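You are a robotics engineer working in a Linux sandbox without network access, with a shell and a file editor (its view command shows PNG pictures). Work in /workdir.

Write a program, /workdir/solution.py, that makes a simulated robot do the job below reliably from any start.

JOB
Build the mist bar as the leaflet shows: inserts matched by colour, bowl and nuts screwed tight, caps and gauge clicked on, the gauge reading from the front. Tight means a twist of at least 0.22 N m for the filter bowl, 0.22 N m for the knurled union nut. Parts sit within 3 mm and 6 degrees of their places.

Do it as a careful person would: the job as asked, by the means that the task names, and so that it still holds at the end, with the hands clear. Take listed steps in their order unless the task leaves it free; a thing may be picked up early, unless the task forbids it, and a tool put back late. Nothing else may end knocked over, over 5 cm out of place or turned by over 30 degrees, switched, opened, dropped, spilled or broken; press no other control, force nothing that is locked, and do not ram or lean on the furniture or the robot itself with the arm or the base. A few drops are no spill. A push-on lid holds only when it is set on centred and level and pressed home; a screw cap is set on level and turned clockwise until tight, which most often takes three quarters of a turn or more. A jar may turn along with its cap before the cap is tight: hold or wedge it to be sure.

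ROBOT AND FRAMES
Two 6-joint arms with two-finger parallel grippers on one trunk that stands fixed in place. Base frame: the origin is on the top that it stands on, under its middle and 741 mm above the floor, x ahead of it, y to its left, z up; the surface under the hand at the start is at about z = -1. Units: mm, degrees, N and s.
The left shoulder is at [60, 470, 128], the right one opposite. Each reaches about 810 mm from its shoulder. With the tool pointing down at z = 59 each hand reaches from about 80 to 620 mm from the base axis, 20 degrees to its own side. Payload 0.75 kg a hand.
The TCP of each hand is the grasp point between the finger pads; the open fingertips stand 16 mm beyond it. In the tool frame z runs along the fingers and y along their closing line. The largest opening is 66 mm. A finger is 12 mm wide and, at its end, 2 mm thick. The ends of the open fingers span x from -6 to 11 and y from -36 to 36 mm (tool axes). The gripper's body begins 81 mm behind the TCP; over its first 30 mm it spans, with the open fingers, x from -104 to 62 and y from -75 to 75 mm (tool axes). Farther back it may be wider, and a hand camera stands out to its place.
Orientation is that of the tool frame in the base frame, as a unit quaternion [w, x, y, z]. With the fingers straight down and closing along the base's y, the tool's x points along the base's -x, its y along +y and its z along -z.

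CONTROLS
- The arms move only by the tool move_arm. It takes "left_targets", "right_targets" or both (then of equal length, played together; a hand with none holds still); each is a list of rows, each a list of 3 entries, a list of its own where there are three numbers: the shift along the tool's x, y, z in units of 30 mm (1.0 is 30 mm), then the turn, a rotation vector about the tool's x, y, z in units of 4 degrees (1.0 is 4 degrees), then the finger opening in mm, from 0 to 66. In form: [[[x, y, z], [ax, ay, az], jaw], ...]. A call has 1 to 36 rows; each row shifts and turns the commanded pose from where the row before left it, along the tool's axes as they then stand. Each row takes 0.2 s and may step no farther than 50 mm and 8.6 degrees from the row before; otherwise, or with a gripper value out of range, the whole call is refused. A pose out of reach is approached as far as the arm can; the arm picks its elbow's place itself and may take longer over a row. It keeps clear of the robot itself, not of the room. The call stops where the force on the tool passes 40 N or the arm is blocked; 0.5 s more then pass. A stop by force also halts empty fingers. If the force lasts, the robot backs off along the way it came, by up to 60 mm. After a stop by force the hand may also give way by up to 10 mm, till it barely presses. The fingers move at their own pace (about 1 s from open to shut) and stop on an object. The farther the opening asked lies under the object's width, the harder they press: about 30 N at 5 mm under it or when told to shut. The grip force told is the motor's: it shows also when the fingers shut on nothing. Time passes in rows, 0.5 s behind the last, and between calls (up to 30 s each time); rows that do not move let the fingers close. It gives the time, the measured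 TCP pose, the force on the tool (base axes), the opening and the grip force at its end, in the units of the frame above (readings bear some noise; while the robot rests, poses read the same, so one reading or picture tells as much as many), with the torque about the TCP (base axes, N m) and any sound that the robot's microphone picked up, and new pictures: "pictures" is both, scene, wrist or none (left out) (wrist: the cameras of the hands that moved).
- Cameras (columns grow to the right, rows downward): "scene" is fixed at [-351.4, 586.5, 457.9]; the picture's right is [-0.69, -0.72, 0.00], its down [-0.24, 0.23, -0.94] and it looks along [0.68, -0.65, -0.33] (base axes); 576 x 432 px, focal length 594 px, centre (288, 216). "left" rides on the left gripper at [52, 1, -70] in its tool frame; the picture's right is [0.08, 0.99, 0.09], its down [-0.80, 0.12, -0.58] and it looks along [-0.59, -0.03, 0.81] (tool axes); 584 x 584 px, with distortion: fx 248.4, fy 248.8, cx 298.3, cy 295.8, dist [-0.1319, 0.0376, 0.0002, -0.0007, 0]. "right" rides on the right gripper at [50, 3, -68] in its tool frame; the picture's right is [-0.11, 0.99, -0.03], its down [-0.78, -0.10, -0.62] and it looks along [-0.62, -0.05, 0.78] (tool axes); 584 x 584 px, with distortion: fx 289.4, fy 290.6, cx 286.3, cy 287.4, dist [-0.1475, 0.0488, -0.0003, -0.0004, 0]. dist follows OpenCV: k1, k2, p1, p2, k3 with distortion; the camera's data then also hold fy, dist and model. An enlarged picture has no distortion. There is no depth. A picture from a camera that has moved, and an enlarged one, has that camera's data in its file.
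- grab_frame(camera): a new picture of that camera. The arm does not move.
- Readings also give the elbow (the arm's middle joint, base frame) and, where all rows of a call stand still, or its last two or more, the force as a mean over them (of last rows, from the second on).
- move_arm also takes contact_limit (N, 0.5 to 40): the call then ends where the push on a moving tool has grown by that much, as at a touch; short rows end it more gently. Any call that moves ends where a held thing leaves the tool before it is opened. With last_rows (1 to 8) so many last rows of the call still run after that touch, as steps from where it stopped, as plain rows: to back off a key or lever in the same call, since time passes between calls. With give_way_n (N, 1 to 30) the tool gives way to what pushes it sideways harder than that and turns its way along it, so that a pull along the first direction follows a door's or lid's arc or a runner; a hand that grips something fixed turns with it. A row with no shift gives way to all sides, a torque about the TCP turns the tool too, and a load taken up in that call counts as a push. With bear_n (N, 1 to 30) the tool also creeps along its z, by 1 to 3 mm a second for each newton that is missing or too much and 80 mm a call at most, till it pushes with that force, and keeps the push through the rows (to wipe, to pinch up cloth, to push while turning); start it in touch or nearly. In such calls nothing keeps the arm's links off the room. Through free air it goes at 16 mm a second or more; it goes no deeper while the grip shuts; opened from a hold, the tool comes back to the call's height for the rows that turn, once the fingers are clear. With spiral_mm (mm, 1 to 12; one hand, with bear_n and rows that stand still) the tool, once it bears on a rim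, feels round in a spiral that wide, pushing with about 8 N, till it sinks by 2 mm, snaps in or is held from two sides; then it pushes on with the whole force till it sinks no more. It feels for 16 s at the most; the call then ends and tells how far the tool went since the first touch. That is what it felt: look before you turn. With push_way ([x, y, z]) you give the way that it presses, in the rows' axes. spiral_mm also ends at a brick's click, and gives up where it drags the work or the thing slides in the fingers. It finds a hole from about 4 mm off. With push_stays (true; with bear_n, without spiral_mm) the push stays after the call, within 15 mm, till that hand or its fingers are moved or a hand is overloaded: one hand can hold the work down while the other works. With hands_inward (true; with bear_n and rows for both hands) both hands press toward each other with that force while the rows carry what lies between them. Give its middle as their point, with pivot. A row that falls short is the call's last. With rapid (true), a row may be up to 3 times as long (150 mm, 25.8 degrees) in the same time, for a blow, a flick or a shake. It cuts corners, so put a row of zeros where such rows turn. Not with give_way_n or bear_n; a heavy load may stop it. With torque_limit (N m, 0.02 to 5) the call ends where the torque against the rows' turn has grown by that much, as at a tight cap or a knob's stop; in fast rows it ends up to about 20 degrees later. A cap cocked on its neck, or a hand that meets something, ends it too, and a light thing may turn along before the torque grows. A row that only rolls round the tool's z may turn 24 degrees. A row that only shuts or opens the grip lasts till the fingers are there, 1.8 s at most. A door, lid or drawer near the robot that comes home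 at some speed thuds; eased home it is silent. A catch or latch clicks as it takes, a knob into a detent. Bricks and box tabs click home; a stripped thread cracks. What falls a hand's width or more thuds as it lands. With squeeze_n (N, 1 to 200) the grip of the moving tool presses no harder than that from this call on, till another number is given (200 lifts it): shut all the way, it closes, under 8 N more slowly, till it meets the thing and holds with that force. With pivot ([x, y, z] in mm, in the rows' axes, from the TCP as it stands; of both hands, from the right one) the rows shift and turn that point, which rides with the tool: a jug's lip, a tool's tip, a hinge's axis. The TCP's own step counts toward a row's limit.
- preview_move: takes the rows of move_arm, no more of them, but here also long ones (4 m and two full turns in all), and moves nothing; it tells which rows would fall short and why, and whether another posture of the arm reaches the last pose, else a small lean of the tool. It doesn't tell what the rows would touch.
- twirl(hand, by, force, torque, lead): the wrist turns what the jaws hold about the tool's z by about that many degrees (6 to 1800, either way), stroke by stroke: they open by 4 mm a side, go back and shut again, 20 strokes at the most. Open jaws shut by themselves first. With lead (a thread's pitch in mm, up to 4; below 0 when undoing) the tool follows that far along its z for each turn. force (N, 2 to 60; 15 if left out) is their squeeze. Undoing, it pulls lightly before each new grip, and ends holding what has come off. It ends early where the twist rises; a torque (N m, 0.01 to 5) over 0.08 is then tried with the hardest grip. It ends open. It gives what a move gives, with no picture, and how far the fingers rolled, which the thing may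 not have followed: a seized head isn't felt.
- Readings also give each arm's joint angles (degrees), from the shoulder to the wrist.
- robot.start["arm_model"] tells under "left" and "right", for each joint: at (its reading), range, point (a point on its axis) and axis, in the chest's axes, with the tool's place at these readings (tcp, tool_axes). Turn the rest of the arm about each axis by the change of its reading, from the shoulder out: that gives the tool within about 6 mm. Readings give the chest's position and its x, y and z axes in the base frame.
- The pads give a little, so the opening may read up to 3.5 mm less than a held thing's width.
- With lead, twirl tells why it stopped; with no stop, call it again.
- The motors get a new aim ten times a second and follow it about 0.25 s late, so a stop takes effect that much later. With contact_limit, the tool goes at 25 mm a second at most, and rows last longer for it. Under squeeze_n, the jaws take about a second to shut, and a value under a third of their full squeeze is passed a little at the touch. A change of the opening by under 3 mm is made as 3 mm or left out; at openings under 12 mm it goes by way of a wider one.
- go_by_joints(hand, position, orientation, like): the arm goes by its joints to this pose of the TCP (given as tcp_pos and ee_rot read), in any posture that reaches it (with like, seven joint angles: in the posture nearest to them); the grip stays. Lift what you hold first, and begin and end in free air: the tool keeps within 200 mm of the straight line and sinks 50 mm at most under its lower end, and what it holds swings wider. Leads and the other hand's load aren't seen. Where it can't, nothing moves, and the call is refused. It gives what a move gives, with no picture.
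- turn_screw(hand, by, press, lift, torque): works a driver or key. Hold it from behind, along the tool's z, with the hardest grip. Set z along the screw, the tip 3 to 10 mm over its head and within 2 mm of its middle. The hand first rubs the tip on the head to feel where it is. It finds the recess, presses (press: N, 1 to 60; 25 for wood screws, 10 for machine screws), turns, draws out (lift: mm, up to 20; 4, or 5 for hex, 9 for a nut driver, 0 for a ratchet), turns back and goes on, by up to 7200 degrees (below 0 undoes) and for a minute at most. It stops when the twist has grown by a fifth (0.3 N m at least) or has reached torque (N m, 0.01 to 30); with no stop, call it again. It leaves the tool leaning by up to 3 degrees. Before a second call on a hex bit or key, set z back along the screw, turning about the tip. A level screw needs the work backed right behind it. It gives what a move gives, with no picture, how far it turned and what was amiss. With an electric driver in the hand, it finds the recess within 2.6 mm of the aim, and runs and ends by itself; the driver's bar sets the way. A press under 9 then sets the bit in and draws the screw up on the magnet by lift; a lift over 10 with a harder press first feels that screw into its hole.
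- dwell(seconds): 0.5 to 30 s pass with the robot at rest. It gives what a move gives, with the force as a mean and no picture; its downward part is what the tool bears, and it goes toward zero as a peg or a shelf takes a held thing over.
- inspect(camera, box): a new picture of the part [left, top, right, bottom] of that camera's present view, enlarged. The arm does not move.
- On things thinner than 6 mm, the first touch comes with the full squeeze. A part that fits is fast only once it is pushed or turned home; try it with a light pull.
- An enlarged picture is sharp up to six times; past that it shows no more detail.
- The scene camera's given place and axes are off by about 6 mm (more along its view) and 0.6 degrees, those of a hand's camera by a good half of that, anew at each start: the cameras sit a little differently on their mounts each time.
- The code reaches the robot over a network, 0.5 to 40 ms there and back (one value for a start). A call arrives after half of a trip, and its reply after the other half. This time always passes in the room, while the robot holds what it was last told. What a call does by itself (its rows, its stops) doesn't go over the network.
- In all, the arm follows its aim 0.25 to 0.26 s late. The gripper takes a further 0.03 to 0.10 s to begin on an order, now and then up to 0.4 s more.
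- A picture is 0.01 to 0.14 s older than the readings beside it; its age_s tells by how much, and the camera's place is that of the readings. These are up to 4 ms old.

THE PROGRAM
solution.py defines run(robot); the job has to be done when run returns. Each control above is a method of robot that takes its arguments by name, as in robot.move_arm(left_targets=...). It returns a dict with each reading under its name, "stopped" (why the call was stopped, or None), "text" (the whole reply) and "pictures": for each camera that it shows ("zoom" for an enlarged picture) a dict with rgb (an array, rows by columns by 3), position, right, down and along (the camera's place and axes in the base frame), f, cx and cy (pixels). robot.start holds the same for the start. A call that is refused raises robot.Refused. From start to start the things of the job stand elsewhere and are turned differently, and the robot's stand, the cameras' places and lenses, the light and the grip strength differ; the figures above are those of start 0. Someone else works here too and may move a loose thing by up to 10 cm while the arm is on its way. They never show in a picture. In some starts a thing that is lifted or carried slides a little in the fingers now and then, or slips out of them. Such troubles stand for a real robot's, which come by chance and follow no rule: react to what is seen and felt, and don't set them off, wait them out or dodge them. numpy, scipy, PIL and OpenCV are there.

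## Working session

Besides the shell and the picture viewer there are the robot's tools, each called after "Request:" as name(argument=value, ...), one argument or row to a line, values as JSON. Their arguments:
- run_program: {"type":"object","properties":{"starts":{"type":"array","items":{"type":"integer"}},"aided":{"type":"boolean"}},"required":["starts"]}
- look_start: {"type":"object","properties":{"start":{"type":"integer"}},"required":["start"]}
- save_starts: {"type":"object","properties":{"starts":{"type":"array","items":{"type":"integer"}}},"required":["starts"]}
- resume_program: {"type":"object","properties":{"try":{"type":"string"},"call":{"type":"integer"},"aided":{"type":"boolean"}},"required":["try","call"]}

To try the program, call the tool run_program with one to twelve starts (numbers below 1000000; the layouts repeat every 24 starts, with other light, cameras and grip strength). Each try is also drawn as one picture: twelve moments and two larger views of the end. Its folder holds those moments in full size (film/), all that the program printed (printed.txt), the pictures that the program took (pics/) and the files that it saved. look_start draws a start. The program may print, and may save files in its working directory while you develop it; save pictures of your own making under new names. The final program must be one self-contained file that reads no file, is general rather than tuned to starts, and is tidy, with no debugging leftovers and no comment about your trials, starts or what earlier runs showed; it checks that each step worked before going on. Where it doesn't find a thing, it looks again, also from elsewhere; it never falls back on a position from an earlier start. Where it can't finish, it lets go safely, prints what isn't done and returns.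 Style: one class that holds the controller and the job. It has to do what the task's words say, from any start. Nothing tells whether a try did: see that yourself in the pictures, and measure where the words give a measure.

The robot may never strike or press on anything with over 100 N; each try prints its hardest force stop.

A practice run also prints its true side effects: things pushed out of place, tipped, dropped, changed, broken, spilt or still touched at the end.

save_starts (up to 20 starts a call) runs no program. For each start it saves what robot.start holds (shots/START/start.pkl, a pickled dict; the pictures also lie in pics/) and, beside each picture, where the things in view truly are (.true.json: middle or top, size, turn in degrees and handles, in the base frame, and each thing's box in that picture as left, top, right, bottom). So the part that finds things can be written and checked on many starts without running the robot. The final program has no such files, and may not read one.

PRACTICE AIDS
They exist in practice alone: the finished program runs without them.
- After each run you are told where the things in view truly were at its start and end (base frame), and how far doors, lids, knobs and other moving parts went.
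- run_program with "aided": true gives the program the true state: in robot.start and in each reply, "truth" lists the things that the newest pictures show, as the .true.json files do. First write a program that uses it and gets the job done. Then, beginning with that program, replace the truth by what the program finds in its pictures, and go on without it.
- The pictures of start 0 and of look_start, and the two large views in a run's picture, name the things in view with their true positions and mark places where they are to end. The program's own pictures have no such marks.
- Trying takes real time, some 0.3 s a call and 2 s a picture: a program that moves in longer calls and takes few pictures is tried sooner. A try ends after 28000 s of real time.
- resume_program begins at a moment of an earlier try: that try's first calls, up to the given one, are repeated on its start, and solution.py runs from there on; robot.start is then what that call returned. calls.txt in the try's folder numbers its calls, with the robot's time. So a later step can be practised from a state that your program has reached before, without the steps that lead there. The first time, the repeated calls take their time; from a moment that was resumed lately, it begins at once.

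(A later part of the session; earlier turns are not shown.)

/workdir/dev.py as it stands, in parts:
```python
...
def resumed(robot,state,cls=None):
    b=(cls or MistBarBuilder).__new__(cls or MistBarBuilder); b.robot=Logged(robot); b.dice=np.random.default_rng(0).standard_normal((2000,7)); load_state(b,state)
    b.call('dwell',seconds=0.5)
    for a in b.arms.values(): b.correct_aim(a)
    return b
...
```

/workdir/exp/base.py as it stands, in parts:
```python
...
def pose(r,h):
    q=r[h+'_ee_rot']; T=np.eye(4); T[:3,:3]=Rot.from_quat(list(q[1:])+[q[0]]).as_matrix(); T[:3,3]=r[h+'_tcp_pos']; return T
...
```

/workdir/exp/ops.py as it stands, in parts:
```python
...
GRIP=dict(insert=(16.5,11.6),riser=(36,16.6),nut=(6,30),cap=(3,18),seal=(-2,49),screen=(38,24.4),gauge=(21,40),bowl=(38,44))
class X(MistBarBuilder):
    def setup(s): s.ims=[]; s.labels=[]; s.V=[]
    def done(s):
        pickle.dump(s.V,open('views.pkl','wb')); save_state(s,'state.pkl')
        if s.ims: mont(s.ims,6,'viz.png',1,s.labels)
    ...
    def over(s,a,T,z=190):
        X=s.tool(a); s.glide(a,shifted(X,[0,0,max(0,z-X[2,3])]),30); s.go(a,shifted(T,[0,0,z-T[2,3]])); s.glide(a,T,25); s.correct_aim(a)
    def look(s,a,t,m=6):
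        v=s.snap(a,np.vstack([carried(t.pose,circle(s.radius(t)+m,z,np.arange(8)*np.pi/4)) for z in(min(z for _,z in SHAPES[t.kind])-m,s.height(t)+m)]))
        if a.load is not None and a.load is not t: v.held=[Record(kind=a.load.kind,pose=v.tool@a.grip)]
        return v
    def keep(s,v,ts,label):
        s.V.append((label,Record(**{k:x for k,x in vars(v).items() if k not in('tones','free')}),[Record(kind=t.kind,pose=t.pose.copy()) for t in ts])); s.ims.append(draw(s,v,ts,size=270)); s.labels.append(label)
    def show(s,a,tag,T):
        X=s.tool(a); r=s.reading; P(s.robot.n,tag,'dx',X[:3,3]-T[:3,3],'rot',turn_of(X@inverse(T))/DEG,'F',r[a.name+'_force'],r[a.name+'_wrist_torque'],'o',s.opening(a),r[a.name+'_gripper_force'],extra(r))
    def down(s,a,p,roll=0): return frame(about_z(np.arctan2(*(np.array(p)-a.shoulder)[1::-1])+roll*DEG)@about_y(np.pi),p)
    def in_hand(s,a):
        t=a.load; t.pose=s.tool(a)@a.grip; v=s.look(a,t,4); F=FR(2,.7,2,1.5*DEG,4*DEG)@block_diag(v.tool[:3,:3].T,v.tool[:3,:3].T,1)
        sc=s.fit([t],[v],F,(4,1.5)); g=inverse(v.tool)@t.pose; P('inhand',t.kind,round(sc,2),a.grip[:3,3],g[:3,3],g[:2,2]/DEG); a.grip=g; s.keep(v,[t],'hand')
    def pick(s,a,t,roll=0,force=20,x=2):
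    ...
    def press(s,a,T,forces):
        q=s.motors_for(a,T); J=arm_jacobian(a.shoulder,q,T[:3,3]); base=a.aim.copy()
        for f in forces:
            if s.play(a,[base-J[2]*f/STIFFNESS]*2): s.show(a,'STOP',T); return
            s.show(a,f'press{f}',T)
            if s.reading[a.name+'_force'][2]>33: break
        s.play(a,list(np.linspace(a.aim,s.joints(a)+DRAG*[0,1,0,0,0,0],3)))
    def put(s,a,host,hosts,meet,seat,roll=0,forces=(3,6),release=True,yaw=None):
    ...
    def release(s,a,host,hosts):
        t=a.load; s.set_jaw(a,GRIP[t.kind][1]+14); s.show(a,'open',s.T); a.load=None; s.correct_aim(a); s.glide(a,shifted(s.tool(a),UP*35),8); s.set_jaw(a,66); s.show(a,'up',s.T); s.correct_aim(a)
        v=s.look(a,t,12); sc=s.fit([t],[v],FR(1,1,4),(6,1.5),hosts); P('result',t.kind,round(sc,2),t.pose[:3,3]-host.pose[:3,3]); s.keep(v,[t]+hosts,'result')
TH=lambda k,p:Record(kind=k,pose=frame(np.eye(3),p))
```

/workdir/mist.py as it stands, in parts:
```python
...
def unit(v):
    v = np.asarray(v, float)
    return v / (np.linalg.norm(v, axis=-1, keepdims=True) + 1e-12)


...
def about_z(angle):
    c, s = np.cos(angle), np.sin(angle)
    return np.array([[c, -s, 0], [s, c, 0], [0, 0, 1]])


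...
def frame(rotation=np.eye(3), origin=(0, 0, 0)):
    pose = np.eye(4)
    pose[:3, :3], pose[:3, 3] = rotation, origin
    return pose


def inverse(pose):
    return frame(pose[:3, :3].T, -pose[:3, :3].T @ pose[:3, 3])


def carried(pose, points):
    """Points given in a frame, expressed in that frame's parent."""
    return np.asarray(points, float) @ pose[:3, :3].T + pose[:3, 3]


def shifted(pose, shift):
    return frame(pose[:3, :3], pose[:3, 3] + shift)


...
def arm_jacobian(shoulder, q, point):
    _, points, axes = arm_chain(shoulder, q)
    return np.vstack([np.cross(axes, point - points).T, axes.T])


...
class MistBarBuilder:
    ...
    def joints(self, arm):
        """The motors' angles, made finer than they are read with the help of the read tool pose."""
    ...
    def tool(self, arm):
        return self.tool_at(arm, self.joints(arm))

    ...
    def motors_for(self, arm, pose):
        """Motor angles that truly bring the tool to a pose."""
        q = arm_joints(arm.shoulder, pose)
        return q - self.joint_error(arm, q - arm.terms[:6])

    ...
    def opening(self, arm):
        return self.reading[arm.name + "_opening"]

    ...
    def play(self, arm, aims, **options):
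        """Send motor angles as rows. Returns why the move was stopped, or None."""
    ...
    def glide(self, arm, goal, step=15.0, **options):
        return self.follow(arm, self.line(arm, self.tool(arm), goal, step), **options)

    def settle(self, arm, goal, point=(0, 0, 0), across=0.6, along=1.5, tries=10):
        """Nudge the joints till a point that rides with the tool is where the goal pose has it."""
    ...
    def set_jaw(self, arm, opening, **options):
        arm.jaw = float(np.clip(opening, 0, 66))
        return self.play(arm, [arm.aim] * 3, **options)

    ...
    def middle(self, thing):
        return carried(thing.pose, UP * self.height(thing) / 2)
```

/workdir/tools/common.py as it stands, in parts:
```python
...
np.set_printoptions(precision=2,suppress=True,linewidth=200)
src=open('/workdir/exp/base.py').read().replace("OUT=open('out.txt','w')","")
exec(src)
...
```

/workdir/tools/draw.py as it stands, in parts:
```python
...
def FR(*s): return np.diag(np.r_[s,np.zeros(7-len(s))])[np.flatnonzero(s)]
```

```bash
cd /workdir && cat tools/draw.py tools/mont.py tools/t_cal.py; ls runs state viz shots; ls runs/025_start0; cat runs/025_start0/out.txt
```

```text
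import sys; sys.path.insert(0,'/workdir'); sys.path.insert(0,'/workdir/tools')
from rect import *
def blank(state=None):
    b=MistBarBuilder.__new__(MistBarBuilder); b.scale=1.; b.table=0.; b.dice=np.random.default_rng(0).standard_normal((2000,7))
    if state: load_state(b,state)
    return b
def draw(b,v,things,hiding=(),size=400,crop=True,gamma=.75,margin=1.25):
    pts=np.vstack([b.creases(t,v.pose[:3,3])[0] for t in things]); ok=b.in_sight(v,pts,[*things,*hiding,*getattr(v,'held',[])]); uv=project(v,pts)
    lo,hi=(uv.min(0).clip(0,584),uv.max(0).clip(0,584)) if crop else (np.zeros(2),np.full(2,584/margin)); c=(lo+hi)/2 if crop else np.full(2,292); w=max(20,(hi-lo).max()*margin); k=size/w
    M=np.array([[-k,0,size/2+k*c[0]],[0,-k,size/2+k*c[1]]])
    im=cv2.warpAffine((255*(v.rgb[:,:,::-1]/255.)**gamma).astype(np.uint8),M,(size,size),flags=cv2.INTER_CUBIC)
    for p in uv[ok]@M[:,:2].T+M[:,2]: cv2.circle(im,tuple(int(x) for x in (p*16).round()),18,(0,255,0) ,-1,cv2.LINE_AA,4)
    return im
def FR(*s): return np.diag(np.r_[s,np.zeros(7-len(s))])[np.flatnonzero(s)]
import sys, cv2, numpy as np
def mont(paths, cols, out, scale=1.0, labels=None):
    ims=[cv2.imread(p) if isinstance(p,str) else p for p in paths]
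    ims=[cv2.resize(i,None,fx=scale,fy=scale,interpolation=cv2.INTER_AREA if scale<1 else cv2.INTER_CUBIC) for i in ims]
    h=max(i.shape[0] for i in ims); w=max(i.shape[1] for i in ims)
    rows=(len(ims)+cols-1)//cols
    M=np.zeros((rows*h,cols*w,3),np.uint8)
    for k,i in enumerate(ims):
        r,c=divmod(k,cols); M[r*h:r*h+i.shape[0],c*w:c*w+i.shape[1]]=i
        l=labels[k] if labels else (paths[k][-28:] if isinstance(paths[k],str) else str(k))
        cv2.putText(M,l,(c*w+3,r*h+14),0,0.45,(0,0,0),3);cv2.putText(M,l,(c*w+3,r*h+14),0,0.45,(0,255,0),1)
    cv2.imwrite(out,M)
if __name__=='__main__':
    mont(sys.argv[4:],int(sys.argv[2]),sys.argv[1],float(sys.argv[3]))
import sys; sys.path.insert(0,'/workdir')
from dev import *
def load(run):
    R=Replay(run); b=MistBarBuilder(R)
    while R.n+1<len(R.L):
        n,name,kw,r=R.L[R.n+1]
        if name=='inspect': b.survey_views.append(b.snap(b.arms[kw['camera']])); b.survey_views[-1].truth=r.get('truth')
        else: b.call(name)
    return b
if __name__=='__main__':
  for run in sys.argv[1:]:
    b=load(run); t=time.time(); e=b.calibrate(); print(run,e,len(b.landmarks),time.time()-t)
    for a in b.arms.values(): print(a.terms[:10]/DEG,a.terms[10:13],a.terms[13:]/DEG)
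    D={}
    for v in b.survey_views:
        for t in v.truth or []:
            if 'box' in t and min(t['box'])>0 and max(t['box'])<584 and max(t['size'])<50: D.setdefault((t['name'],*t['centre']),[]).append((v.pose[:3,3],rays(v,np.reshape(t['box'],(2,2)).mean(0)-.5)))
    E=np.array([crossing(*map(np.array,zip(*o)))-k[1:] for k,o in D.items() if len(o)>=3]); print('truth err',len(E),E.mean(0),E.std(0))
    z=b.landmarks[:,2]; print(np.histogram(z,np.arange(-15,16,2))[0])
runs:
002_start1
004_start21
005_start21
006_start21
006_start4
006_start7
007_start4
007_start7
008_start7
010_start0
010_start11
010_start12
011_start0
012_start0
013_start0
014_start0
015_start0
016_start0
017_start0
018_start0
019_start0
020_start0
021_start0
022_start0
023_start0
024_start0
025_start0

shots:
0
1
10
1013
11
12
13
14
15
16
17
18
19
2
20
21
22
23
24
25
3
37
4
48
5
6
7
8
9

state:
s0.pkl

viz:
a.png
b.png
calls.txt
film
film.png
log.pkl
out.txt
pics
printed.txt
solution.py
state.pkl
views.pkl
viz.png
far seal 0.67 [218.43 323.29  18.31]
near 0.62 [217.93 323.46  18.37]
12 at dx [-0.51 -0.46  0.73] rot [-0.37 -0.14 -0.11] F [-3.7, 3.1, 0.3] [0.03, -0.03, -0.02] o 62.9 0.1 {}
13 shut dx [-0.81 -0.26 -0.71] rot [-0.02  0.27 -0.11] F [-3.6, 3.2, -1.0] [-0.22, -0.21, -0.02] o 47.8 5.3 {}
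14 lift dx [ 0.38 -0.75  4.61] rot [-0.27  0.   -0.09] F [-0.4, 0.1, 1.2] [0.02, 0.0, -0.03] o 46.2 0.5 {'stopped': 'stopped in row 3 (left hand): the held thing left the tool; the commanded pose is now the measured one', 'stopped in row 3 (left hand)': 'the held thing left the tool; the commanded pose is now the measured one'}
inhand seal 0.36 [ 2.09 -0.06 13.3 ] [-0.32  0.15 22.12] [3.88 0.89]
16 lift dx [-0.64  1.11 47.96] rot [ 0.02 -0.06  0.06] F [0.6, -0.3, -6.1] [-0.24, -0.2, -0.03] o 45.9 0.1 {}
inhand seal 0.04 [-0.32  0.15 22.12] [-2.88 -0.71 21.76] [3.15 0.52]
inhand seal 0.03 [-2.88 -0.71 21.76] [-4.09 -0.3  21.83] [ 0.16 -0.02]
host 0.52 [273.76  89.13  -1.25]
26 hoverTrue dx [-0.02  0.09 -0.4 ] rot [-0.03 -0.06 -0.02] F [1.9, -0.6, 4.0] [0.13, 0.13, -0.01] o 45.9 0.1 {}
27 enter dx [-0.34  0.41  0.59] rot [ 0.13  0.   -0.09] F [0.6, -1.5, 4.3] [0.21, 0.14, 0.0] o 45.9 0.1 {}
28 seat dx [-0.05  0.07  0.13] rot [ 0.05 -0.03 -0.08] F [1.3, -1.9, 4.9] [0.25, 0.15, 0.0] o 45.9 0.1 {}
29 eased dx [-0.04  0.68 -0.2 ] rot [ 0.25 -0.03 -0.01] F [0.0, 0.1, 1.9] [0.06, 0.11, -0.05] o 45.9 0.0 {}
inhand seal 0.17 [-4.09 -0.3  21.83] [-6.16 -1.1  21.38] [3.15 1.14]
height [ 0.5  -1.45 53.46]
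31 open dx [ 0.14  0.21 -0.19] rot [ 0.17 -0.08 -0.01] F [1.2, -1.3, 2.5] [0.27, 0.12, -0.02] o 62.9 0.0 {}
33 up dx [-0.93  1.31 31.85] rot [0.36 0.1  0.06] F [-1.4, 2.3, -0.4] [-0.09, -0.09, 0.01] o 65.9 0.0 {}
result seal 0.25 [ 0.32 -1.74 41.86]
far screen 0.45 [432.06 162.17  -1.2 ]
near 0.43 [431.88 162.44  -1.48]
50 at dx [-0.38  0.35  0.06] rot [ 0.16  0.12 -0.08] F [4.4, -2.5, 0.3] [0.11, 0.06, -0.05] o 38.1 0.0 {}
51 shut dx [-0.57  0.25  0.16] rot [ 0.16  0.13 -0.08] F [3.7, -1.7, 0.2] [0.1, 0.07, 0.0] o 23.5 13.1 {}
52 lift dx [-1.01  0.46 43.66] rot [ 0.41  0.58 -0.03] F [0.4, 0.5, -4.9] [-0.13, -0.25, -0.04] o 23.5 13.1 {}
inhand screen 0.43 [ 1.21  0.13 54.17] [ 1.07  0.15 54.46] [0.25 0.11]
inhand screen 0.42 [ 1.07  0.15 54.46] [ 1.13  0.06 54.45] [0.19 0.22]
host 0.44 [273.67  89.02  -0.98]
64 hoverTrue dx [-0.18 -0.21  0.88] rot [ 0.02 -0.02 -0.02] F [-1.1, 0.1, -5.8] [-0.22, -0.16, 0.02] o 23.5 13.5 {}
65 enter dx [0.13 0.05 2.83] rot [-0.08 -0.21 -0.04] F [0.9, -2.8, 4.0] [0.25, 0.18, -0.01] o 23.5 12.9 {}
66 seat dx [ 0.18 -0.71  2.18] rot [-0.4  -0.37 -0.08] F [0.5, 0.2, 5.7] [0.23, 0.14, -0.03] o 23.2 13.0 {}
67 press3 dx [ 0.29 -0.39 -0.88] rot [-0.06 -0.12 -0.05] F [-1.3, 4.0, 4.7] [-0.22, -0.2, 0.03] o 23.2 12.6 {}
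68 eased dx [ 0.19 -0.49 -0.88] rot [-0.06 -0.12 -0.05] F [-3.7, 6.8, -2.1] [-0.32, -0.11, -0.06] o 23.2 13.4 {}
inhand screen 0.36 [ 1.13  0.06 54.45] [ 3.75  0.05 53.47] [-2.09  0.18]
height [-0.64  1.83 50.2 ]
70 open dx [-0.04 -0.61 -0.85] rot [ 0.02 -0.35 -0.15] F [0.0, 1.7, 0.8] [0.21, 0.16, 0.01] o 38.3 0.0 {}
72 up dx [-1.1  -0.48 31.88] rot [-0.02 -0.03 -0.02] F [0.2, 1.7, -1.2] [-0.18, -0.19, 0.03] o 65.9 0.1 {}
result screen 0.47 [-0.65  1.66 50.22]
1 45 [-54.97  16.24 124.5   38.14  78.83  34.06] [ -48.44   17.69  116.73   52.31   64.96 -124.31]
0.04370099528160721 [301.87 353.89  32.64]
79 shut dx [-0.12  0.1  -0.15] rot [-0.29  0.07 -0.05] F [-0.2, -1.6, 3.2] [0.17, -0.01, 0.09] o 0.0 23.7 {}
inhand bowl 0.01 [30.14  0.29 34.01] [29.38  0.4  34.91] [-41.01  -0.77]
inhand bowl 0.02 [29.38  0.4  34.91] [29.75  0.57 35.23] [-40.56  -0.74]
[ 0.01 -0.    1.  ]
87 down dx [ 0.22 -0.64 -0.02] rot [-0.22 -0.14  0.18] F [1.2, -0.9, 3.0] [0.21, -0.02, 0.18] o 0.0 23.9 {}
far bowl 0.01 [400.65 299.26  -1.05]
near 0.01 [401.42 299.5   -1.  ]
98 at dx [-0.16  0.45 -0.63] rot [-0.02  0.02 -0.08] F [-0.5, 0.1, 2.6] [-0.07, -0.09, 0.01] o 58.1 0.1 {}
99 shut dx [-0.28  0.56 -1.55] rot [ 0.07  0.14 -0.09] F [-1.2, 1.0, 2.5] [-0.11, -0.19, 0.03] o 0.0 21.5 {}
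100 lift dx [-0.16  1.02 47.95] rot [ 0.26  0.27 -0.09] F [0.0, 0.0, -6.4] [-0.16, -0.23, 0.01] o 0.0 21.8 {}
inhand bowl 0.01 [-0.65 -0.38 52.44] [-0.93 -0.47 52.05] [-1.22  0.42]
inhand bowl 0.04 [-0.93 -0.47 52.05] [-1.15 -1.9  51.88] [-4.    3.07]
host 0.32 [273.89  88.72  -1.55]
118 hoverFalse dx [0.44 0.66 2.37] rot [-0.21 -0.09 -0.06] F [-1.4, 3.0, -0.2] [-0.06, -0.1, -0.01] o 0.0 0.8 {'stopped': 'stopped in row 1 (left hand): the force on the tool passed its limit at 40 N (the readings are from after the stop); the commanded pose is now the measured one', 'stops so far': '1, the hardest at 40 N', 'stopped in row 1 (left hand)': 'the force on the tool passed its limit at 40 N (the readings are from after the stop); the commanded pose is now the measured one'}
119 enter dx [0.11 0.12 8.43] rot [-0.39 -0.4  -0.09] F [-2.0, 3.1, 16.9] [0.44, 0.27, 0.0] o 0.0 0.0 {'stops so far': '1, the hardest at 40 N'}
120 seat dx [-0.01  0.24 10.48] rot [-0.73 -0.53 -0.1 ] F [-3.7, 6.4, 33.5] [0.62, 0.36, 0.0] o 0.0 0.2 {'stops so far': '1, the hardest at 40 N'}
121 press2 dx [-0.01  0.33 10.54] rot [-1.05 -0.64 -0.1 ] F [-6.3, 12.3, 30.4] [0.16, 0.03, -0.09] o 0.0 0.1 {'stops so far': '1, the hardest at 40 N'}
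122 press4 dx [-0.    0.44 10.55] rot [-1.06 -0.63 -0.09] F [-7.8, 15.8, 27.8] [-0.03, 0.09, -0.01] o 0.0 0.0 {'stops so far': '1, the hardest at 40 N'}
123 eased dx [-0.02  0.44 10.42] rot [-1.02 -0.73 -0.08] F [-0.7, 2.9, 7.8] [-0.11, 0.0, -0.04] o 0.0 0.0 {'stops so far': '1, the hardest at 40 N'}
inhand bowl 0.13 [-1.15 -1.9  51.88] [-0.85 -1.64 53.22] [-7.52  2.49]
height [ 0.8  -0.1  73.57]
125 open dx [0.19 0.94 9.6 ] rot [-0.85 -0.6  -0.21] F [-0.4, 1.2, 1.1] [0.12, 0.03, -0.01] o 57.8 0.1 {'stops so far': '1, the hardest at 40 N'}
127 up dx [-1.43  0.76 39.92] rot [-0.33 -0.27 -0.45] F [-0.3, -0.6, -0.6] [-0.05, -0.08, 0.03] o 65.9 0.1 {'stops so far': '1, the hardest at 40 N'}
result bowl 0.09 [ 0.57 -0.2  77.52]
```

View /workdir/start0/pics/000_scene.png

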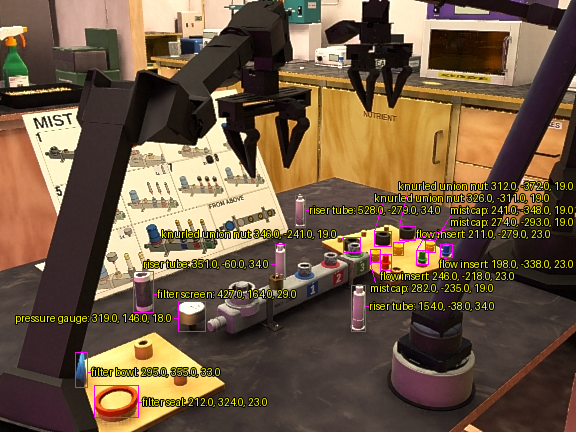

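```bash
cd /workdir && ls runs/025_start0/pics | head; python tools/mont.py viz/a.png 3 0.8 $(ls runs/025_start0/pics/*zoom.png | head -3)
```

```text
071_zoom.json
071_zoom.png
073_zoom.json
073_zoom.png
083_zoom.json
083_zoom.png
085_zoom.json
085_zoom.png
090_zoom.json
090_zoom.png
```

View /workdir/viz/a.png

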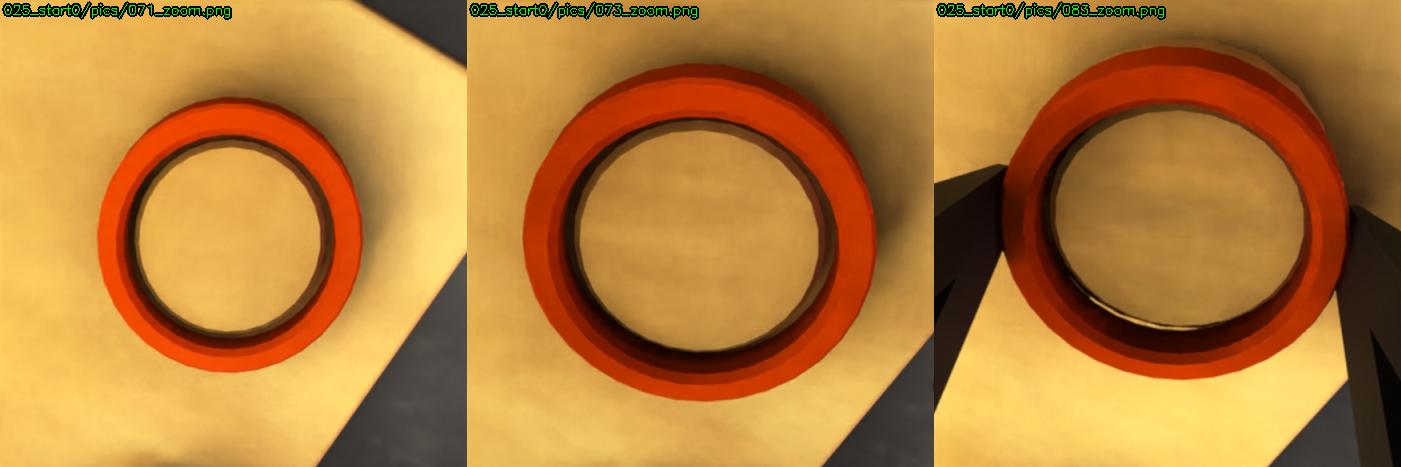

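```bash
cd /workdir && for r in 020 021 022 023 024; do echo == $r; grep -n "seal" runs/${r}_start0/solution.py | head -3 | cut -c1-200; grep -m1 -A8 "far seal" runs/${r}_start0/out.txt | cut -c1-190; done
```

```text
== 020
== 021
== 022
6:        fil=TH('filter',[273.8,88.9,-1]); soc=TH('socket',[274.1,21.2,-1]); seal=TH('seal',[218.2,323.2,18.4]); scr=TH('screen',[432.2,162.2,-1]); g=TH('gauge',[324.3,144.8,-1])
7:        b.things=[fil,soc,seal,scr,g]
8:        b.pick(a,seal,force=4,x=3); b.put(a,fil,[fil],69,49,forces=(3,))
far seal 0.71 [218.59 323.13  18.32]
near 0.64 [218.22 323.23  18.41]
12 at dx [-0.12 -0.5   0.39] rot [-0.08 -0.31 -0.19] F [-0.6, -0.1, 4.0] [0.22, 0.23, -0.01] o 62.9 0.0 {}
13 shut dx [-0.51 -0.1  -0.83] rot [ 0.13 -0.1  -0.19] F [0.4, 0.0, 2.1] [0.16, 0.21, -0.01] o 48.3 4.9 {}
14 lift dx [-1.57  1.06 32.17] rot [-0.19  0.06 -0.38] F [0.0, -0.3, -0.2] [-0.03, 0.0, 0.03] o 21.3 0.0 {'stopped': 'stopped in row 5 (left hand): the held thing left the tool; the commande
inhand seal 0.08 [ 2.69  0.37 16.67] [ 4.49  0.11 15.62] [8.29 0.06]
inhand seal 0.05 [ 4.49  0.11 15.62] [ 4.07 -1.28 13.68] [9.24 0.01]
host 0.53 [273.63  89.12  -1.46]
42 hoverFalse dx [  5.72 -12.59   0.61] rot [-3.23 -1.63  0.19] F [2.1, -3.9, 6.7] [0.14, 0.13, -0.01] o 0.0 6.9 {'stopped': 'stopped in row 1 (left hand): the force on the tool passed its l
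== 023
6:        fil=TH('filter',[273.8,88.9,-1]); seal=TH('seal',[218.2,323.2,18.4]); scr=TH('screen',[432.2,162.2,-1])
7:        ax=unit([-.33,-.94,-.06]); y=unit(np.cross(UP,ax)); bowl=Record(kind='bowl',pose=frame(np.c_[np.cross(y,ax),y,ax],np.array([302.2,354.2,32.4])-30*ax)); b.things=[fil,seal,scr,bowl]
8:        b.pick(a,seal,roll=63,force=12,x=3); assert b.opening(a)>30; b.put(a,fil,[fil],69,49,forces=(3,))
far seal 0.69 [218.5  323.29  18.23]
near 0.61 [218.35 323.26  18.24]
13 at dx [-0.18 -0.24  0.82] rot [ 0.05 -0.13 -0.11] F [0.7, 0.3, -7.8] [-0.18, -0.2, 0.01] o 62.9 0.1 {}
14 shut dx [ 0.34 -0.45  2.06] rot [-0.14 -0.36 -0.03] F [-0.2, 0.4, 0.6] [-0.06, -0.07, 0.02] o 48.1 12.0 {}
15 lift dx [ 0.76 -1.   17.26] rot [-0.24 -0.47 -0.03] F [0.2, -0.4, 1.2] [-0.02, -0.03, -0.03] o 24.6 0.0 {'stopped': 'stopped in row 2 (left hand): the held thing left the tool; the comman
inhand seal 0.15 [ 3.26  0.63 19.54] [ 5.33  1.49 21.45] [ 1.62 -0.6 ]
== 024
6:        fil=TH('filter',[273.8,88.9,-1]); seal=TH('seal',[218.2,323.2,18.4]); scr=TH('screen',[432.2,162.2,-1])
7:        ax=unit([-.33,-.94,-.06]); y=unit(np.cross(UP,ax)); bowl=Record(kind='bowl',pose=frame(np.c_[np.cross(y,ax),y,ax],np.array([302.2,354.2,32.4])-30*ax)); b.things=[fil,seal,scr,bowl]
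8:        b.pick(a,seal,roll=63,force=12,x=3); assert b.opening(a)>30; b.put(a,fil,[fil],69,49,forces=(3,))
far seal 0.67 [218.43 323.36  18.18]
near 0.62 [218.15 323.44  18.41]
12 at dx [-0.28  0.37  0.76] rot [ 0.14 -0.28 -0.12] F [0.7, -1.1, 4.3] [0.04, -0.01, 0.01] o 62.9 0.1 {}
13 shut dx [-1.09  1.46  0.29] rot [ 0.12  0.23 -0.04] F [0.2, -0.7, 2.5] [-0.01, -0.02, -0.03] o 48.1 10.7 {}
14 lift dx [-1.19  1.28 -0.02] rot [ 0.14  0.31 -0.03] F [-6.0, 6.1, 5.9] [0.03, 0.04, 0.03] o 48.1 11.0 {}
inhand seal 0.61 [ 2.44 -1.79 13.29] [ 2.45  0.24 13.1 ] [0.37 0.42]
16 lift dx [ 0.13 -0.09  3.25] rot [-0.03 -0.25 -0.13] F [0.4, -1.0, -8.1] [0.0, -0.09, 0.03] o 43.2 10.9 {}
inhand seal 0.23 [ 2.45  0.24 13.1 ] [ 2.93  0.57 16.26] [0.38 1.49]
18 lift dx [ 0.75 -0.    8.03] rot [-0.   -0.32  0.31] F [-0.2, 0.0, -0.3] [-0.04, -0.07, 0.02] o 24.6 6.3 {'stopped': 'stopped in row 4 (left hand): the held thing left the tool; the comman
```

```bash
cd /workdir
cat > solution.py <<'E'
import sys; sys.path.insert(0,'/workdir/exp')
from ops import *
def run(robot):
    b=resumed(robot,'/workdir/state/s0.pkl',X); b.setup(); a=b.arms['left']; s=b
    try:
        fil=TH('filter',[273.8,88.9,-1]); seal=t=TH('seal',[218.2,323.2,18.4]); scr=TH('screen',[432.2,162.2,-1])
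        ax=unit([-.33,-.94,-.06]); y=unit(np.cross(UP,ax)); bowl=Record(kind='bowl',pose=frame(np.c_[np.cross(y,ax),y,ax],np.array([302.2,354.2,32.4])-30*ax)); b.things=[fil,seal,scr,bowl]
        def G():
            T=s.down(a,t.pose[:3,3]+UP*(4.6+16),63); return shifted(T,-3*T[:3,0]+22*T[:3,1])
        a.jaw=66; s.over(a,shifted(G(),UP*60)); v=s.look(a,t,14); sc=s.fit([t],[v],FR(5,5,1),(10,3)); P('far',sc,t.pose[:3,3])
        s.set_jaw(a,14); s.glide(a,shifted(G(),UP*6),8); s.settle(a,shifted(G(),UP*6)); s.glide(a,G(),2); s.show(a,'at',G())
        J=arm_jacobian(a.shoulder,s.joints(a),G()[:3,3]); s.play(a,[a.aim-J[2]*4/STIFFNESS]); s.show(a,'touch',G())
        a.jaw=0; s.play(a,[a.aim],squeeze_n=15); s.show(a,'shut',G()); a.load=t; a.grip=inverse(s.tool(a))@t.pose; G0=G(); s.in_hand(a)
        s.glide(a,shifted(G0,UP*50),8); s.show(a,'lift',G0); s.in_hand(a); assert s.opening(a)>1.5
        GRIP['seal']=(4,0); b.put(a,fil,[fil],69,66,forces=(2,),roll=63)
        t.pose=frame(np.eye(3),fil.pose[:3,3]+UP*56); v=s.look(a,t,16); P(s.fit([t],[v],FR(.5,.5,8,.03,.03),(12,3),[fil]),t.pose[:3,3]-fil.pose[:3,3],t.pose[:3,2]); s.keep(v,[t,fil],'seal')
        T=s.down(a,t.pose[:3,3]+UP*24,63); T=shifted(T,-4*T[:3,0]); s.set_jaw(a,43); s.glide(a,shifted(T,UP*22),5); s.settle(a,shifted(T,UP*20)); s.glide(a,T,3); s.show(a,'on',T); s.press(a,T,(4,10,18))
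        s.glide(a,shifted(T,UP*40),8); s.set_jaw(a,66); v=s.look(a,t,16); P(s.fit([t],[v],FR(.5,.5,4,.03,.03),(6,2),[fil]),t.pose[:3,3]-fil.pose[:3,3],t.pose[:3,2]); s.keep(v,[t,fil],'seal')
        b.pick(a,scr,force=15); b.put(a,fil,[seal,fil],75,50,forces=(3,))
        def GB(sg):
            ax=bowl.pose[:3,2]; y=unit(np.cross(UP,ax)); z=-unit(ax+np.cross(ax,y)); R=np.c_[np.cross(sg*y,z),sg*y,z]; return frame(R,carried(bowl.pose,[0,0,38])-R@[3,0,8])
        G=GB(1); yaw=45
        a.jaw=66; b.over(a,shifted(G,-70*G[:3,2])); v=b.look(a,bowl,20); sc=b.fit([bowl],[v],FR(6,6,1,.02,.02,.1),(14,5,2)); P(sc,b.middle(bowl),bowl.pose[:3,2]); b.keep(v,[bowl],'b'); assert sc>.25; G=GB(1)
        b.glide(a,G,8); b.settle(a,G); a.jaw=0; b.play(a,[a.aim],squeeze_n=200); b.show(a,'shut',G); a.load=bowl; a.grip=inverse(b.tool(a))@bowl.pose
        T=frame(about_z(yaw*DEG),[400,300,-1])@inverse(a.grip)
        b.glide(a,shifted(G,UP*60),10); b.in_hand(a); b.over(a,shifted(T,UP*30),150); b.in_hand(a); P(bowl.pose[:3,2])
        T=frame(about_z(yaw*DEG),[400,300,-1])@inverse(a.grip); b.glide(a,shifted(T,UP*3),5); b.settle(a,shifted(T,UP*3)); b.glide(a,shifted(T,UP*-1),2); b.show(a,'down',T); b.set_jaw(a,66); a.load=None
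        b.glide(a,shifted(T,-70*T[:3,2]),10); bowl.pose=frame(np.eye(3),[400,300,-1])
        b.pick(a,bowl,force=200,x=0); assert s.opening(a)>30; b.put(a,fil,[fil,seal,scr],69,64,forces=(2,4),release=False)
    finally: b.done()
E
```

```text
(no output)
```

Request:
resume_program(
  try="010_start0",
  call=48,
)

```text
start 0: the program crashed; ended at 206 s after 91 calls; force stops 0; side effects: none; picture: runs/026_start0/film.png
truly, at the start (base frame, mm): filter seal middle [212.0, 324.0, 23.0], turned -161.0 degrees; filter screen middle [427.0, 164.0, 29.0], turned 101.0 degrees; flow insert middle [198.0, -338.0, 23.0], turned -68.0 degrees; riser tube middle [351.0, -60.0, 34.0], turned -122.0 degrees; flow insert middle [246.0, -218.0, 23.0], turned -67.0 degrees; riser tube middle [154.0, -38.0, 34.0], turned 45.0 degrees; flow insert middle [211.0, -279.0, 23.0], turned -130.0 degrees; riser tube middle [528.0, -279.0, 34.0], turned -95.0 degrees; filter bowl middle [295.0, 355.0, 33.0], turned -109.0 degrees; pressure gauge middle [319.0, 146.0, 18.0], turned -30.0 degrees; knurled union nut middle [346.0, -241.0, 19.0], turned 122.0 degrees; mist cap middle [282.0, -235.0, 19.0], turned -11.0 degrees; knurled union nut middle [326.0, -311.0, 19.0], turned -35.0 degrees; mist cap middle [274.0, -293.0, 19.0], turned 137.0 degrees; knurled union nut middle [312.0, -372.0, 19.0], turned 91.0 degrees; mist cap middle [241.0, -348.0, 19.0], turned -161.0 degrees
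truly, at the end (base frame, mm): filter seal middle [269.0, 91.0, 66.0], turned -179.0 degrees; filter screen middle [269.0, 90.0, 81.0], turned 82.0 degrees; flow insert middle [198.0, -338.0, 23.0], turned -68.0 degrees; riser tube middle [351.0, -60.0, 34.0], turned -122.0 degrees; flow insert middle [246.0, -218.0, 23.0], turned -67.0 degrees; riser tube middle [154.0, -38.0, 34.0], turned 45.0 degrees; flow insert middle [211.0, -279.0, 23.0], turned -130.0 degrees; riser tube middle [528.0, -279.0, 34.0], turned -95.0 degrees; filter bowl middle [267.0, 366.0, 30.0], turned 165.0 degrees; pressure gauge middle [319.0, 146.0, 18.0], turned -30.0 degrees; knurled union nut middle [346.0, -241.0, 19.0], turned 122.0 degrees; mist cap middle [282.0, -235.0, 19.0], turned -11.0 degrees; knurled union nut middle [326.0, -311.0, 19.0], turned -35.0 degrees; mist cap middle [274.0, -293.0, 19.0], turned 137.0 degrees; knurled union nut middle [312.0, -372.0, 19.0], turned 91.0 degrees; mist cap middle [241.0, -348.0, 19.0], turned -161.0 degrees
Traceback (most recent call last):
  File "solution.py", line 23, in run
    a.jaw=66; b.over(a,shifted(G,-70*G[:3,2])); v=b.look(a,bowl,20); sc=b.fit([bowl],[v],FR(6,6,1,.02,.02,.1),(14,5,2)); P(sc,b.middle(bowl),bowl.pose[:3,2]); b.keep(v,[bowl],'b'); assert sc>.25; G=GB(1)
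                                                                                                                                                                                            ^^^^^^
AssertionError
```

```bash
cd /workdir && cut -c1-170 runs/026_start0/out.txt
```

```text
far 0.6449069014307307 [218.58 323.21  18.15]
10 at dx [ 0.18 -0.61  0.2 ] rot [-0.01 -0.2   0.06] F [-0.4, 0.3, 6.7] [0.11, 0.24, -0.04] o 13.8 0.0 {}
11 touch dx [ 0.18 -0.61  0.21] rot [-0.05 -0.25  0.06] F [0.5, 0.8, 10.1] [-0.1, -0.02, 0.01] o 13.5 0.0 {}
12 shut dx [ 0.13 -1.13  0.38] rot [-0.22 -0.27 -0.05] F [0.3, 0.0, 9.0] [-0.07, 0.0, 0.02] o 4.9 15.5 {}
inhand seal 0.61 [  2.78 -20.79  21.08] [  2.94 -21.42  20.96] [-0.12  0.18]
14 lift dx [-0.67  0.66 49.43] rot [-0.48 -0.45 -0.02] F [0.2, -0.5, -6.3] [-0.15, -0.22, 0.02] o 4.9 15.9 {}
inhand seal 0.64 [  2.94 -21.42  20.96] [  2.93 -21.42  21.  ] [-0.    0.06]
inhand seal 0.63 [  2.93 -21.42  21.  ] [  3.03 -21.38  20.87] [-0.09 -0.12]
host 0.53 [273.73  89.21  -1.06]
28 hoverTrue dx [-0.25  0.39  0.83] rot [0.12 0.01 0.08] F [0.4, -1.5, -4.3] [0.17, 0.06, 0.0] o 4.9 15.7 {}
29 enter dx [ 0.34 -0.02  2.3 ] rot [-0.16 -0.18  0.09] F [0.4, -2.1, 3.8] [0.2, 0.21, -0.01] o 4.9 15.9 {}
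30 seat dx [-0.04  0.25  1.3 ] rot [-0.15 -0.21  0.06] F [0.3, -0.9, 6.1] [0.23, 0.22, 0.03] o 4.9 15.6 {}
31 press2 dx [-0.04  0.25  1.01] rot [-0.13 -0.21 -0.27] F [0.4, -1.0, 7.2] [0.19, 0.17, 0.03] o 4.9 15.9 {}
32 eased dx [-0.04  0.25  0.91] rot [-0.12 -0.2  -0.27] F [-1.2, 0.5, 2.2] [-0.27, -0.09, 0.04] o 4.9 15.4 {}
inhand seal 0.59 [  3.03 -21.38  20.87] [  2.97 -21.48  20.47] [-0.25  0.91]
height [ 0.35 -0.24 67.46]
34 open dx [0.06 0.35 0.91] rot [-0.11 -0.21 -0.26] F [0.1, 1.3, 0.3] [-0.14, -0.04, 0.01] o 13.8 0.0 {}
36 up dx [-0.6   2.29 32.7 ] rot [ 0.44 -0.   -0.36] F [-1.9, 3.1, -1.8] [-0.26, -0.1, 0.01] o 65.3 0.0 {}
result seal 0.66 [ 0.63 -0.1  67.43]
0.6526058027475915 [ 0.73 -0.13 67.24] [-0.01  0.02  1.  ]
46 on dx [-0.19  0.33  1.61] rot [-0.08  0.07 -0.1 ] F [0.3, -1.6, 3.8] [0.28, 0.1, 0.0] o 42.4 0.2 {}
47 press4 dx [-0.38  0.26  0.33] rot [-0.19  0.06 -0.09] F [1.9, -5.6, 10.4] [0.26, 0.11, 0.0] o 42.7 0.2 {}
48 press10 dx [-0.39  0.47 -0.07] rot [-0.28  0.22 -0.06] F [1.5, -4.6, 12.8] [0.12, 0.14, 0.01] o 42.7 0.2 {}
49 press18 dx [-0.68  0.86 -3.72] rot [0.18 0.38 0.06] F [1.5, -3.7, 15.8] [0.01, 0.01, 0.02] o 42.7 0.4 {}
0.646119896809466 [-0.28  0.32 61.65] [-0.01 -0.    1.  ]
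far screen 0.46 [432.13 162.12  -1.07]
near 0.45 [432.12 162.37  -1.48]
62 at dx [-0.11 -0.38  0.38] rot [0.05 0.06 0.04] F [1.8, -0.9, 3.8] [0.24, 0.22, 0.01] o 38.1 0.0 {}
63 shut dx [-0.12 -0.38 -0.13] rot [0.05 0.05 0.04] F [2.4, -1.5, 4.7] [0.22, 0.2, -0.03] o 23.5 13.3 {}
64 lift dx [-1.16  0.86 43.36] rot [ 0.38  0.56 -0.03] F [-0.4, -0.6, -5.8] [-0.16, -0.27, 0.01] o 23.5 13.6 {}
inhand screen 0.43 [ 2.09  0.37 53.87] [ 1.85  0.19 54.  ] [0.29 0.11]
inhand screen 0.42 [ 1.85  0.19 54.  ] [ 1.87  0.12 54.  ] [0.28 0.14]
host 0.58 [273.76  88.87  -0.74]
78 hoverTrue dx [ 0.03 -0.03 -0.23] rot [0.11 0.09 0.05] F [0.2, 2.0, -4.4] [-0.08, -0.11, 0.01] o 23.5 13.4 {}
79 enter dx [-0.41 -0.33  0.43] rot [-0.19 -0.13 -0.01] F [-3.3, 6.1, -1.6] [-0.29, -0.12, -0.02] o 23.5 13.1 {}
80 seat dx [-0.31  0.15  4.07] rot [-0.39 -0.31 -0.03] F [0.6, -1.8, 6.6] [0.27, 0.15, -0.01] o 23.2 12.7 {}
81 press3 dx [-0.32  0.25  1.02] rot [-0.04 -0.13 -0.03] F [1.2, -3.6, 6.1] [0.18, 0.06, -0.02] o 23.2 13.0 {}
82 eased dx [-0.42  0.23  0.94] rot [-0.02 -0.2   0.03] F [1.7, 0.9, 1.1] [-0.14, -0.03, -0.05] o 23.2 12.4 {}
inhand screen 0.37 [ 1.87  0.12 54.  ] [ 3.68  0.29 53.41] [-1.23 -0.05]
height [-0.98  1.82 51.65]
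84 open dx [-0.92 -0.15  1.03] rot [-0.1  -0.06  0.06] F [-1.2, 0.1, 1.7] [0.05, -0.03, 0.0] o 38.3 0.0 {}
86 up dx [-2.09  0.79 32.32] rot [0.45 0.34 0.07] F [-2.5, 3.3, -1.1] [-0.04, -0.14, -0.02] o 65.9 0.0 {}
result screen 0.52 [-0.83  1.55 51.73]
0.09300996749137107 [318.34 355.71  31.9 ] [-0.36 -0.93 -0.06]
```

View /workdir/runs/026_start0/viz.png

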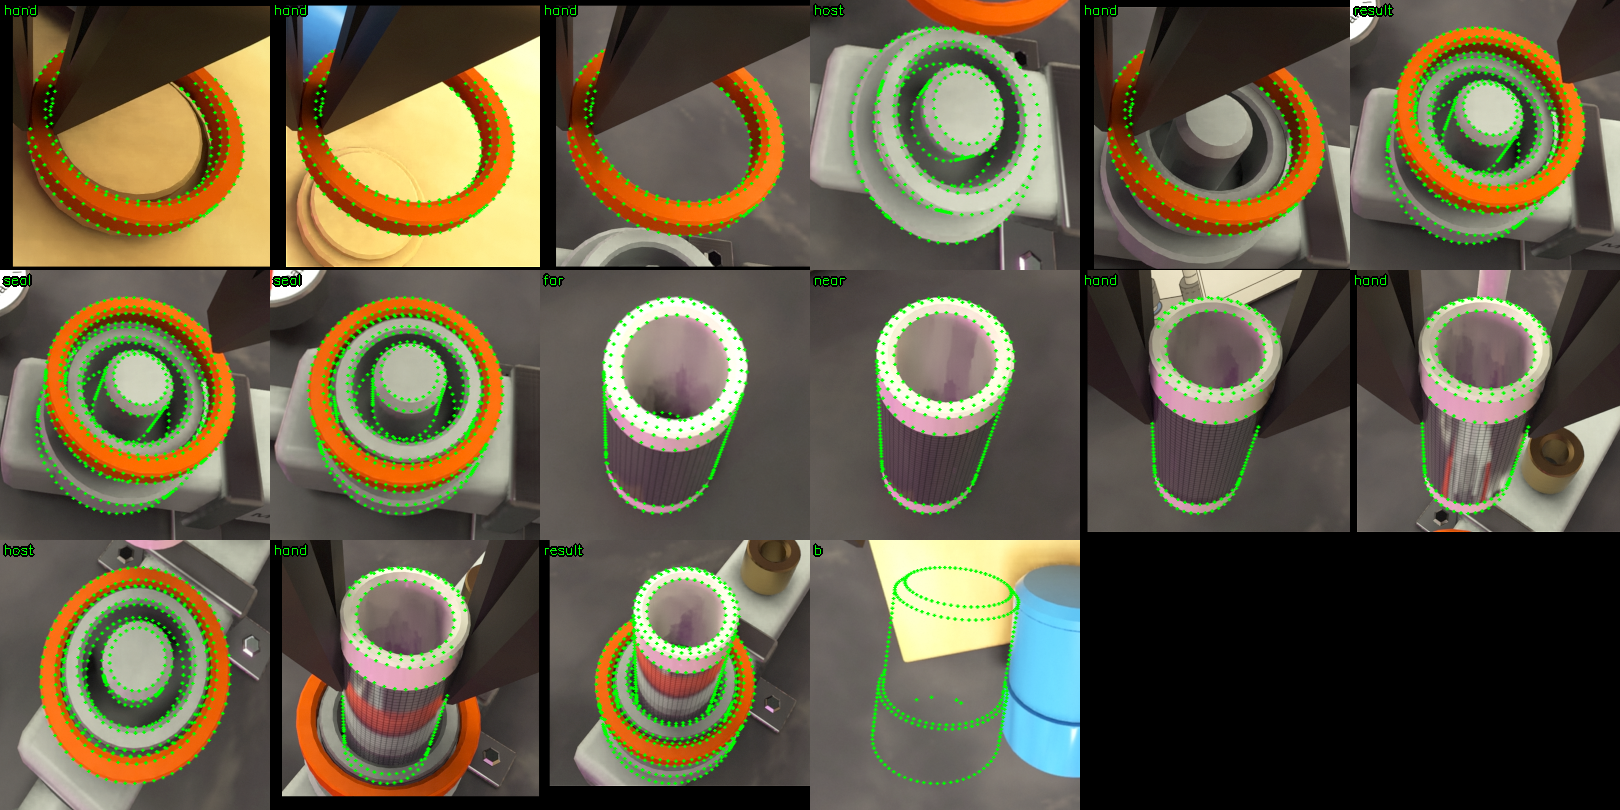

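```bash
cd /workdir
cat >> exp/ops.py <<'E'
def push(s,a,T,most,step=3):
    f=0; trim=np.zeros(6); q=s.motors_for(a,T); J=arm_jacobian(a.shoulder,q,T[:3,3]); lead=a.aim-s.joints(a); lead=np.clip(lead,-DRAG,DRAG)
    dq=s.motors_for(a,shifted(T,-UP*3))-q; lead=np.clip(lead+DRAG*dq/(.08*DEG),-DRAG,DRAG)
    for k in range(25):
        left=s.tool(a)[2,3]-T[2,3]
        trim+=.4*(s.motors_for(a,shifted(T,UP*left))-s.joints(a))
        aim=s.motors_for(a,shifted(T,UP*(left-np.clip(left,0,step))))+lead+trim-J[2]*f/STIFFNESS
        st=s.play(a,[(a.aim+aim)/2,aim]); s.show(a,f'push{f}',T)
        if st or s.reading.get('heard'): break
        if left-(s.tool(a)[2,3]-T[2,3])<1.2:
            if f>=most: break
            f=min(most,f+5)
    s.play(a,list(np.linspace(a.aim,s.joints(a),3)))
X.push=push
E
python - <<'E'
s=open('/workdir/solution.py').read()
s=s.replace("s.press(a,T,(4,10,18))","T[2,3]=-1+49+24; s.push(a,T,25)")
s=s.replace("b.put(a,fil,[seal,fil],75,50,forces=(3,))","b.put(a,fil,[seal,fil],75,50,forces=(),release=False); s.push(a,s.T,10); s.release(a,fil,[seal,fil])")
s=s.replace("np.array([302.2,354.2,32.4])","np.array([273.5,365,30])")
s=s.replace("FR(6,6,1,.02,.02,.1),(14,5,2)","FR(4,4,1,.06,.06,.15),(14,8,4,2)")
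open('/workdir/solution.py','w').write(s)
E
```

```text
(no output)
```

Request:
resume_program(
  try="010_start0",
  call=48,
)

```text
start 0: the program ran to its end; ended at 278 s after 144 calls; force stops 0; side effects: mb bowl is still touched; picture: runs/027_start0/film.png
truly, at the start (base frame, mm): filter seal middle [212.0, 324.0, 23.0], turned -161.0 degrees; filter screen middle [427.0, 164.0, 29.0], turned 101.0 degrees; flow insert middle [198.0, -338.0, 23.0], turned -68.0 degrees; riser tube middle [351.0, -60.0, 34.0], turned -122.0 degrees; flow insert middle [246.0, -218.0, 23.0], turned -67.0 degrees; riser tube middle [154.0, -38.0, 34.0], turned 45.0 degrees; flow insert middle [211.0, -279.0, 23.0], turned -130.0 degrees; riser tube middle [528.0, -279.0, 34.0], turned -95.0 degrees; filter bowl middle [295.0, 355.0, 33.0], turned -109.0 degrees; pressure gauge middle [319.0, 146.0, 18.0], turned -30.0 degrees; knurled union nut middle [346.0, -241.0, 19.0], turned 122.0 degrees; mist cap middle [282.0, -235.0, 19.0], turned -11.0 degrees; knurled union nut middle [326.0, -311.0, 19.0], turned -35.0 degrees; mist cap middle [274.0, -293.0, 19.0], turned 137.0 degrees; knurled union nut middle [312.0, -372.0, 19.0], turned 91.0 degrees; mist cap middle [241.0, -348.0, 19.0], turned -161.0 degrees
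truly, at the end (base frame, mm): filter seal middle [268.0, 91.0, 53.0], turned -178.0 degrees; filter screen middle [269.0, 90.0, 79.0], turned 82.0 degrees; flow insert middle [198.0, -338.0, 23.0], turned -68.0 degrees; riser tube middle [351.0, -60.0, 34.0], turned -122.0 degrees; flow insert middle [246.0, -218.0, 23.0], turned -67.0 degrees; riser tube middle [154.0, -38.0, 34.0], turned 45.0 degrees; flow insert middle [211.0, -279.0, 23.0], turned -130.0 degrees; riser tube middle [528.0, -279.0, 34.0], turned -95.0 degrees; filter bowl middle [269.0, 90.0, 93.0], turned -98.0 degrees; pressure gauge middle [319.0, 146.0, 18.0], turned -30.0 degrees; knurled union nut middle [346.0, -241.0, 19.0], turned 122.0 degrees; mist cap middle [282.0, -235.0, 19.0], turned -11.0 degrees; knurled union nut middle [326.0, -311.0, 19.0], turned -35.0 degrees; mist cap middle [274.0, -293.0, 19.0], turned 137.0 degrees; knurled union nut middle [312.0, -372.0, 19.0], turned 91.0 degrees; mist cap middle [241.0, -348.0, 19.0], turned -161.0 degrees
```

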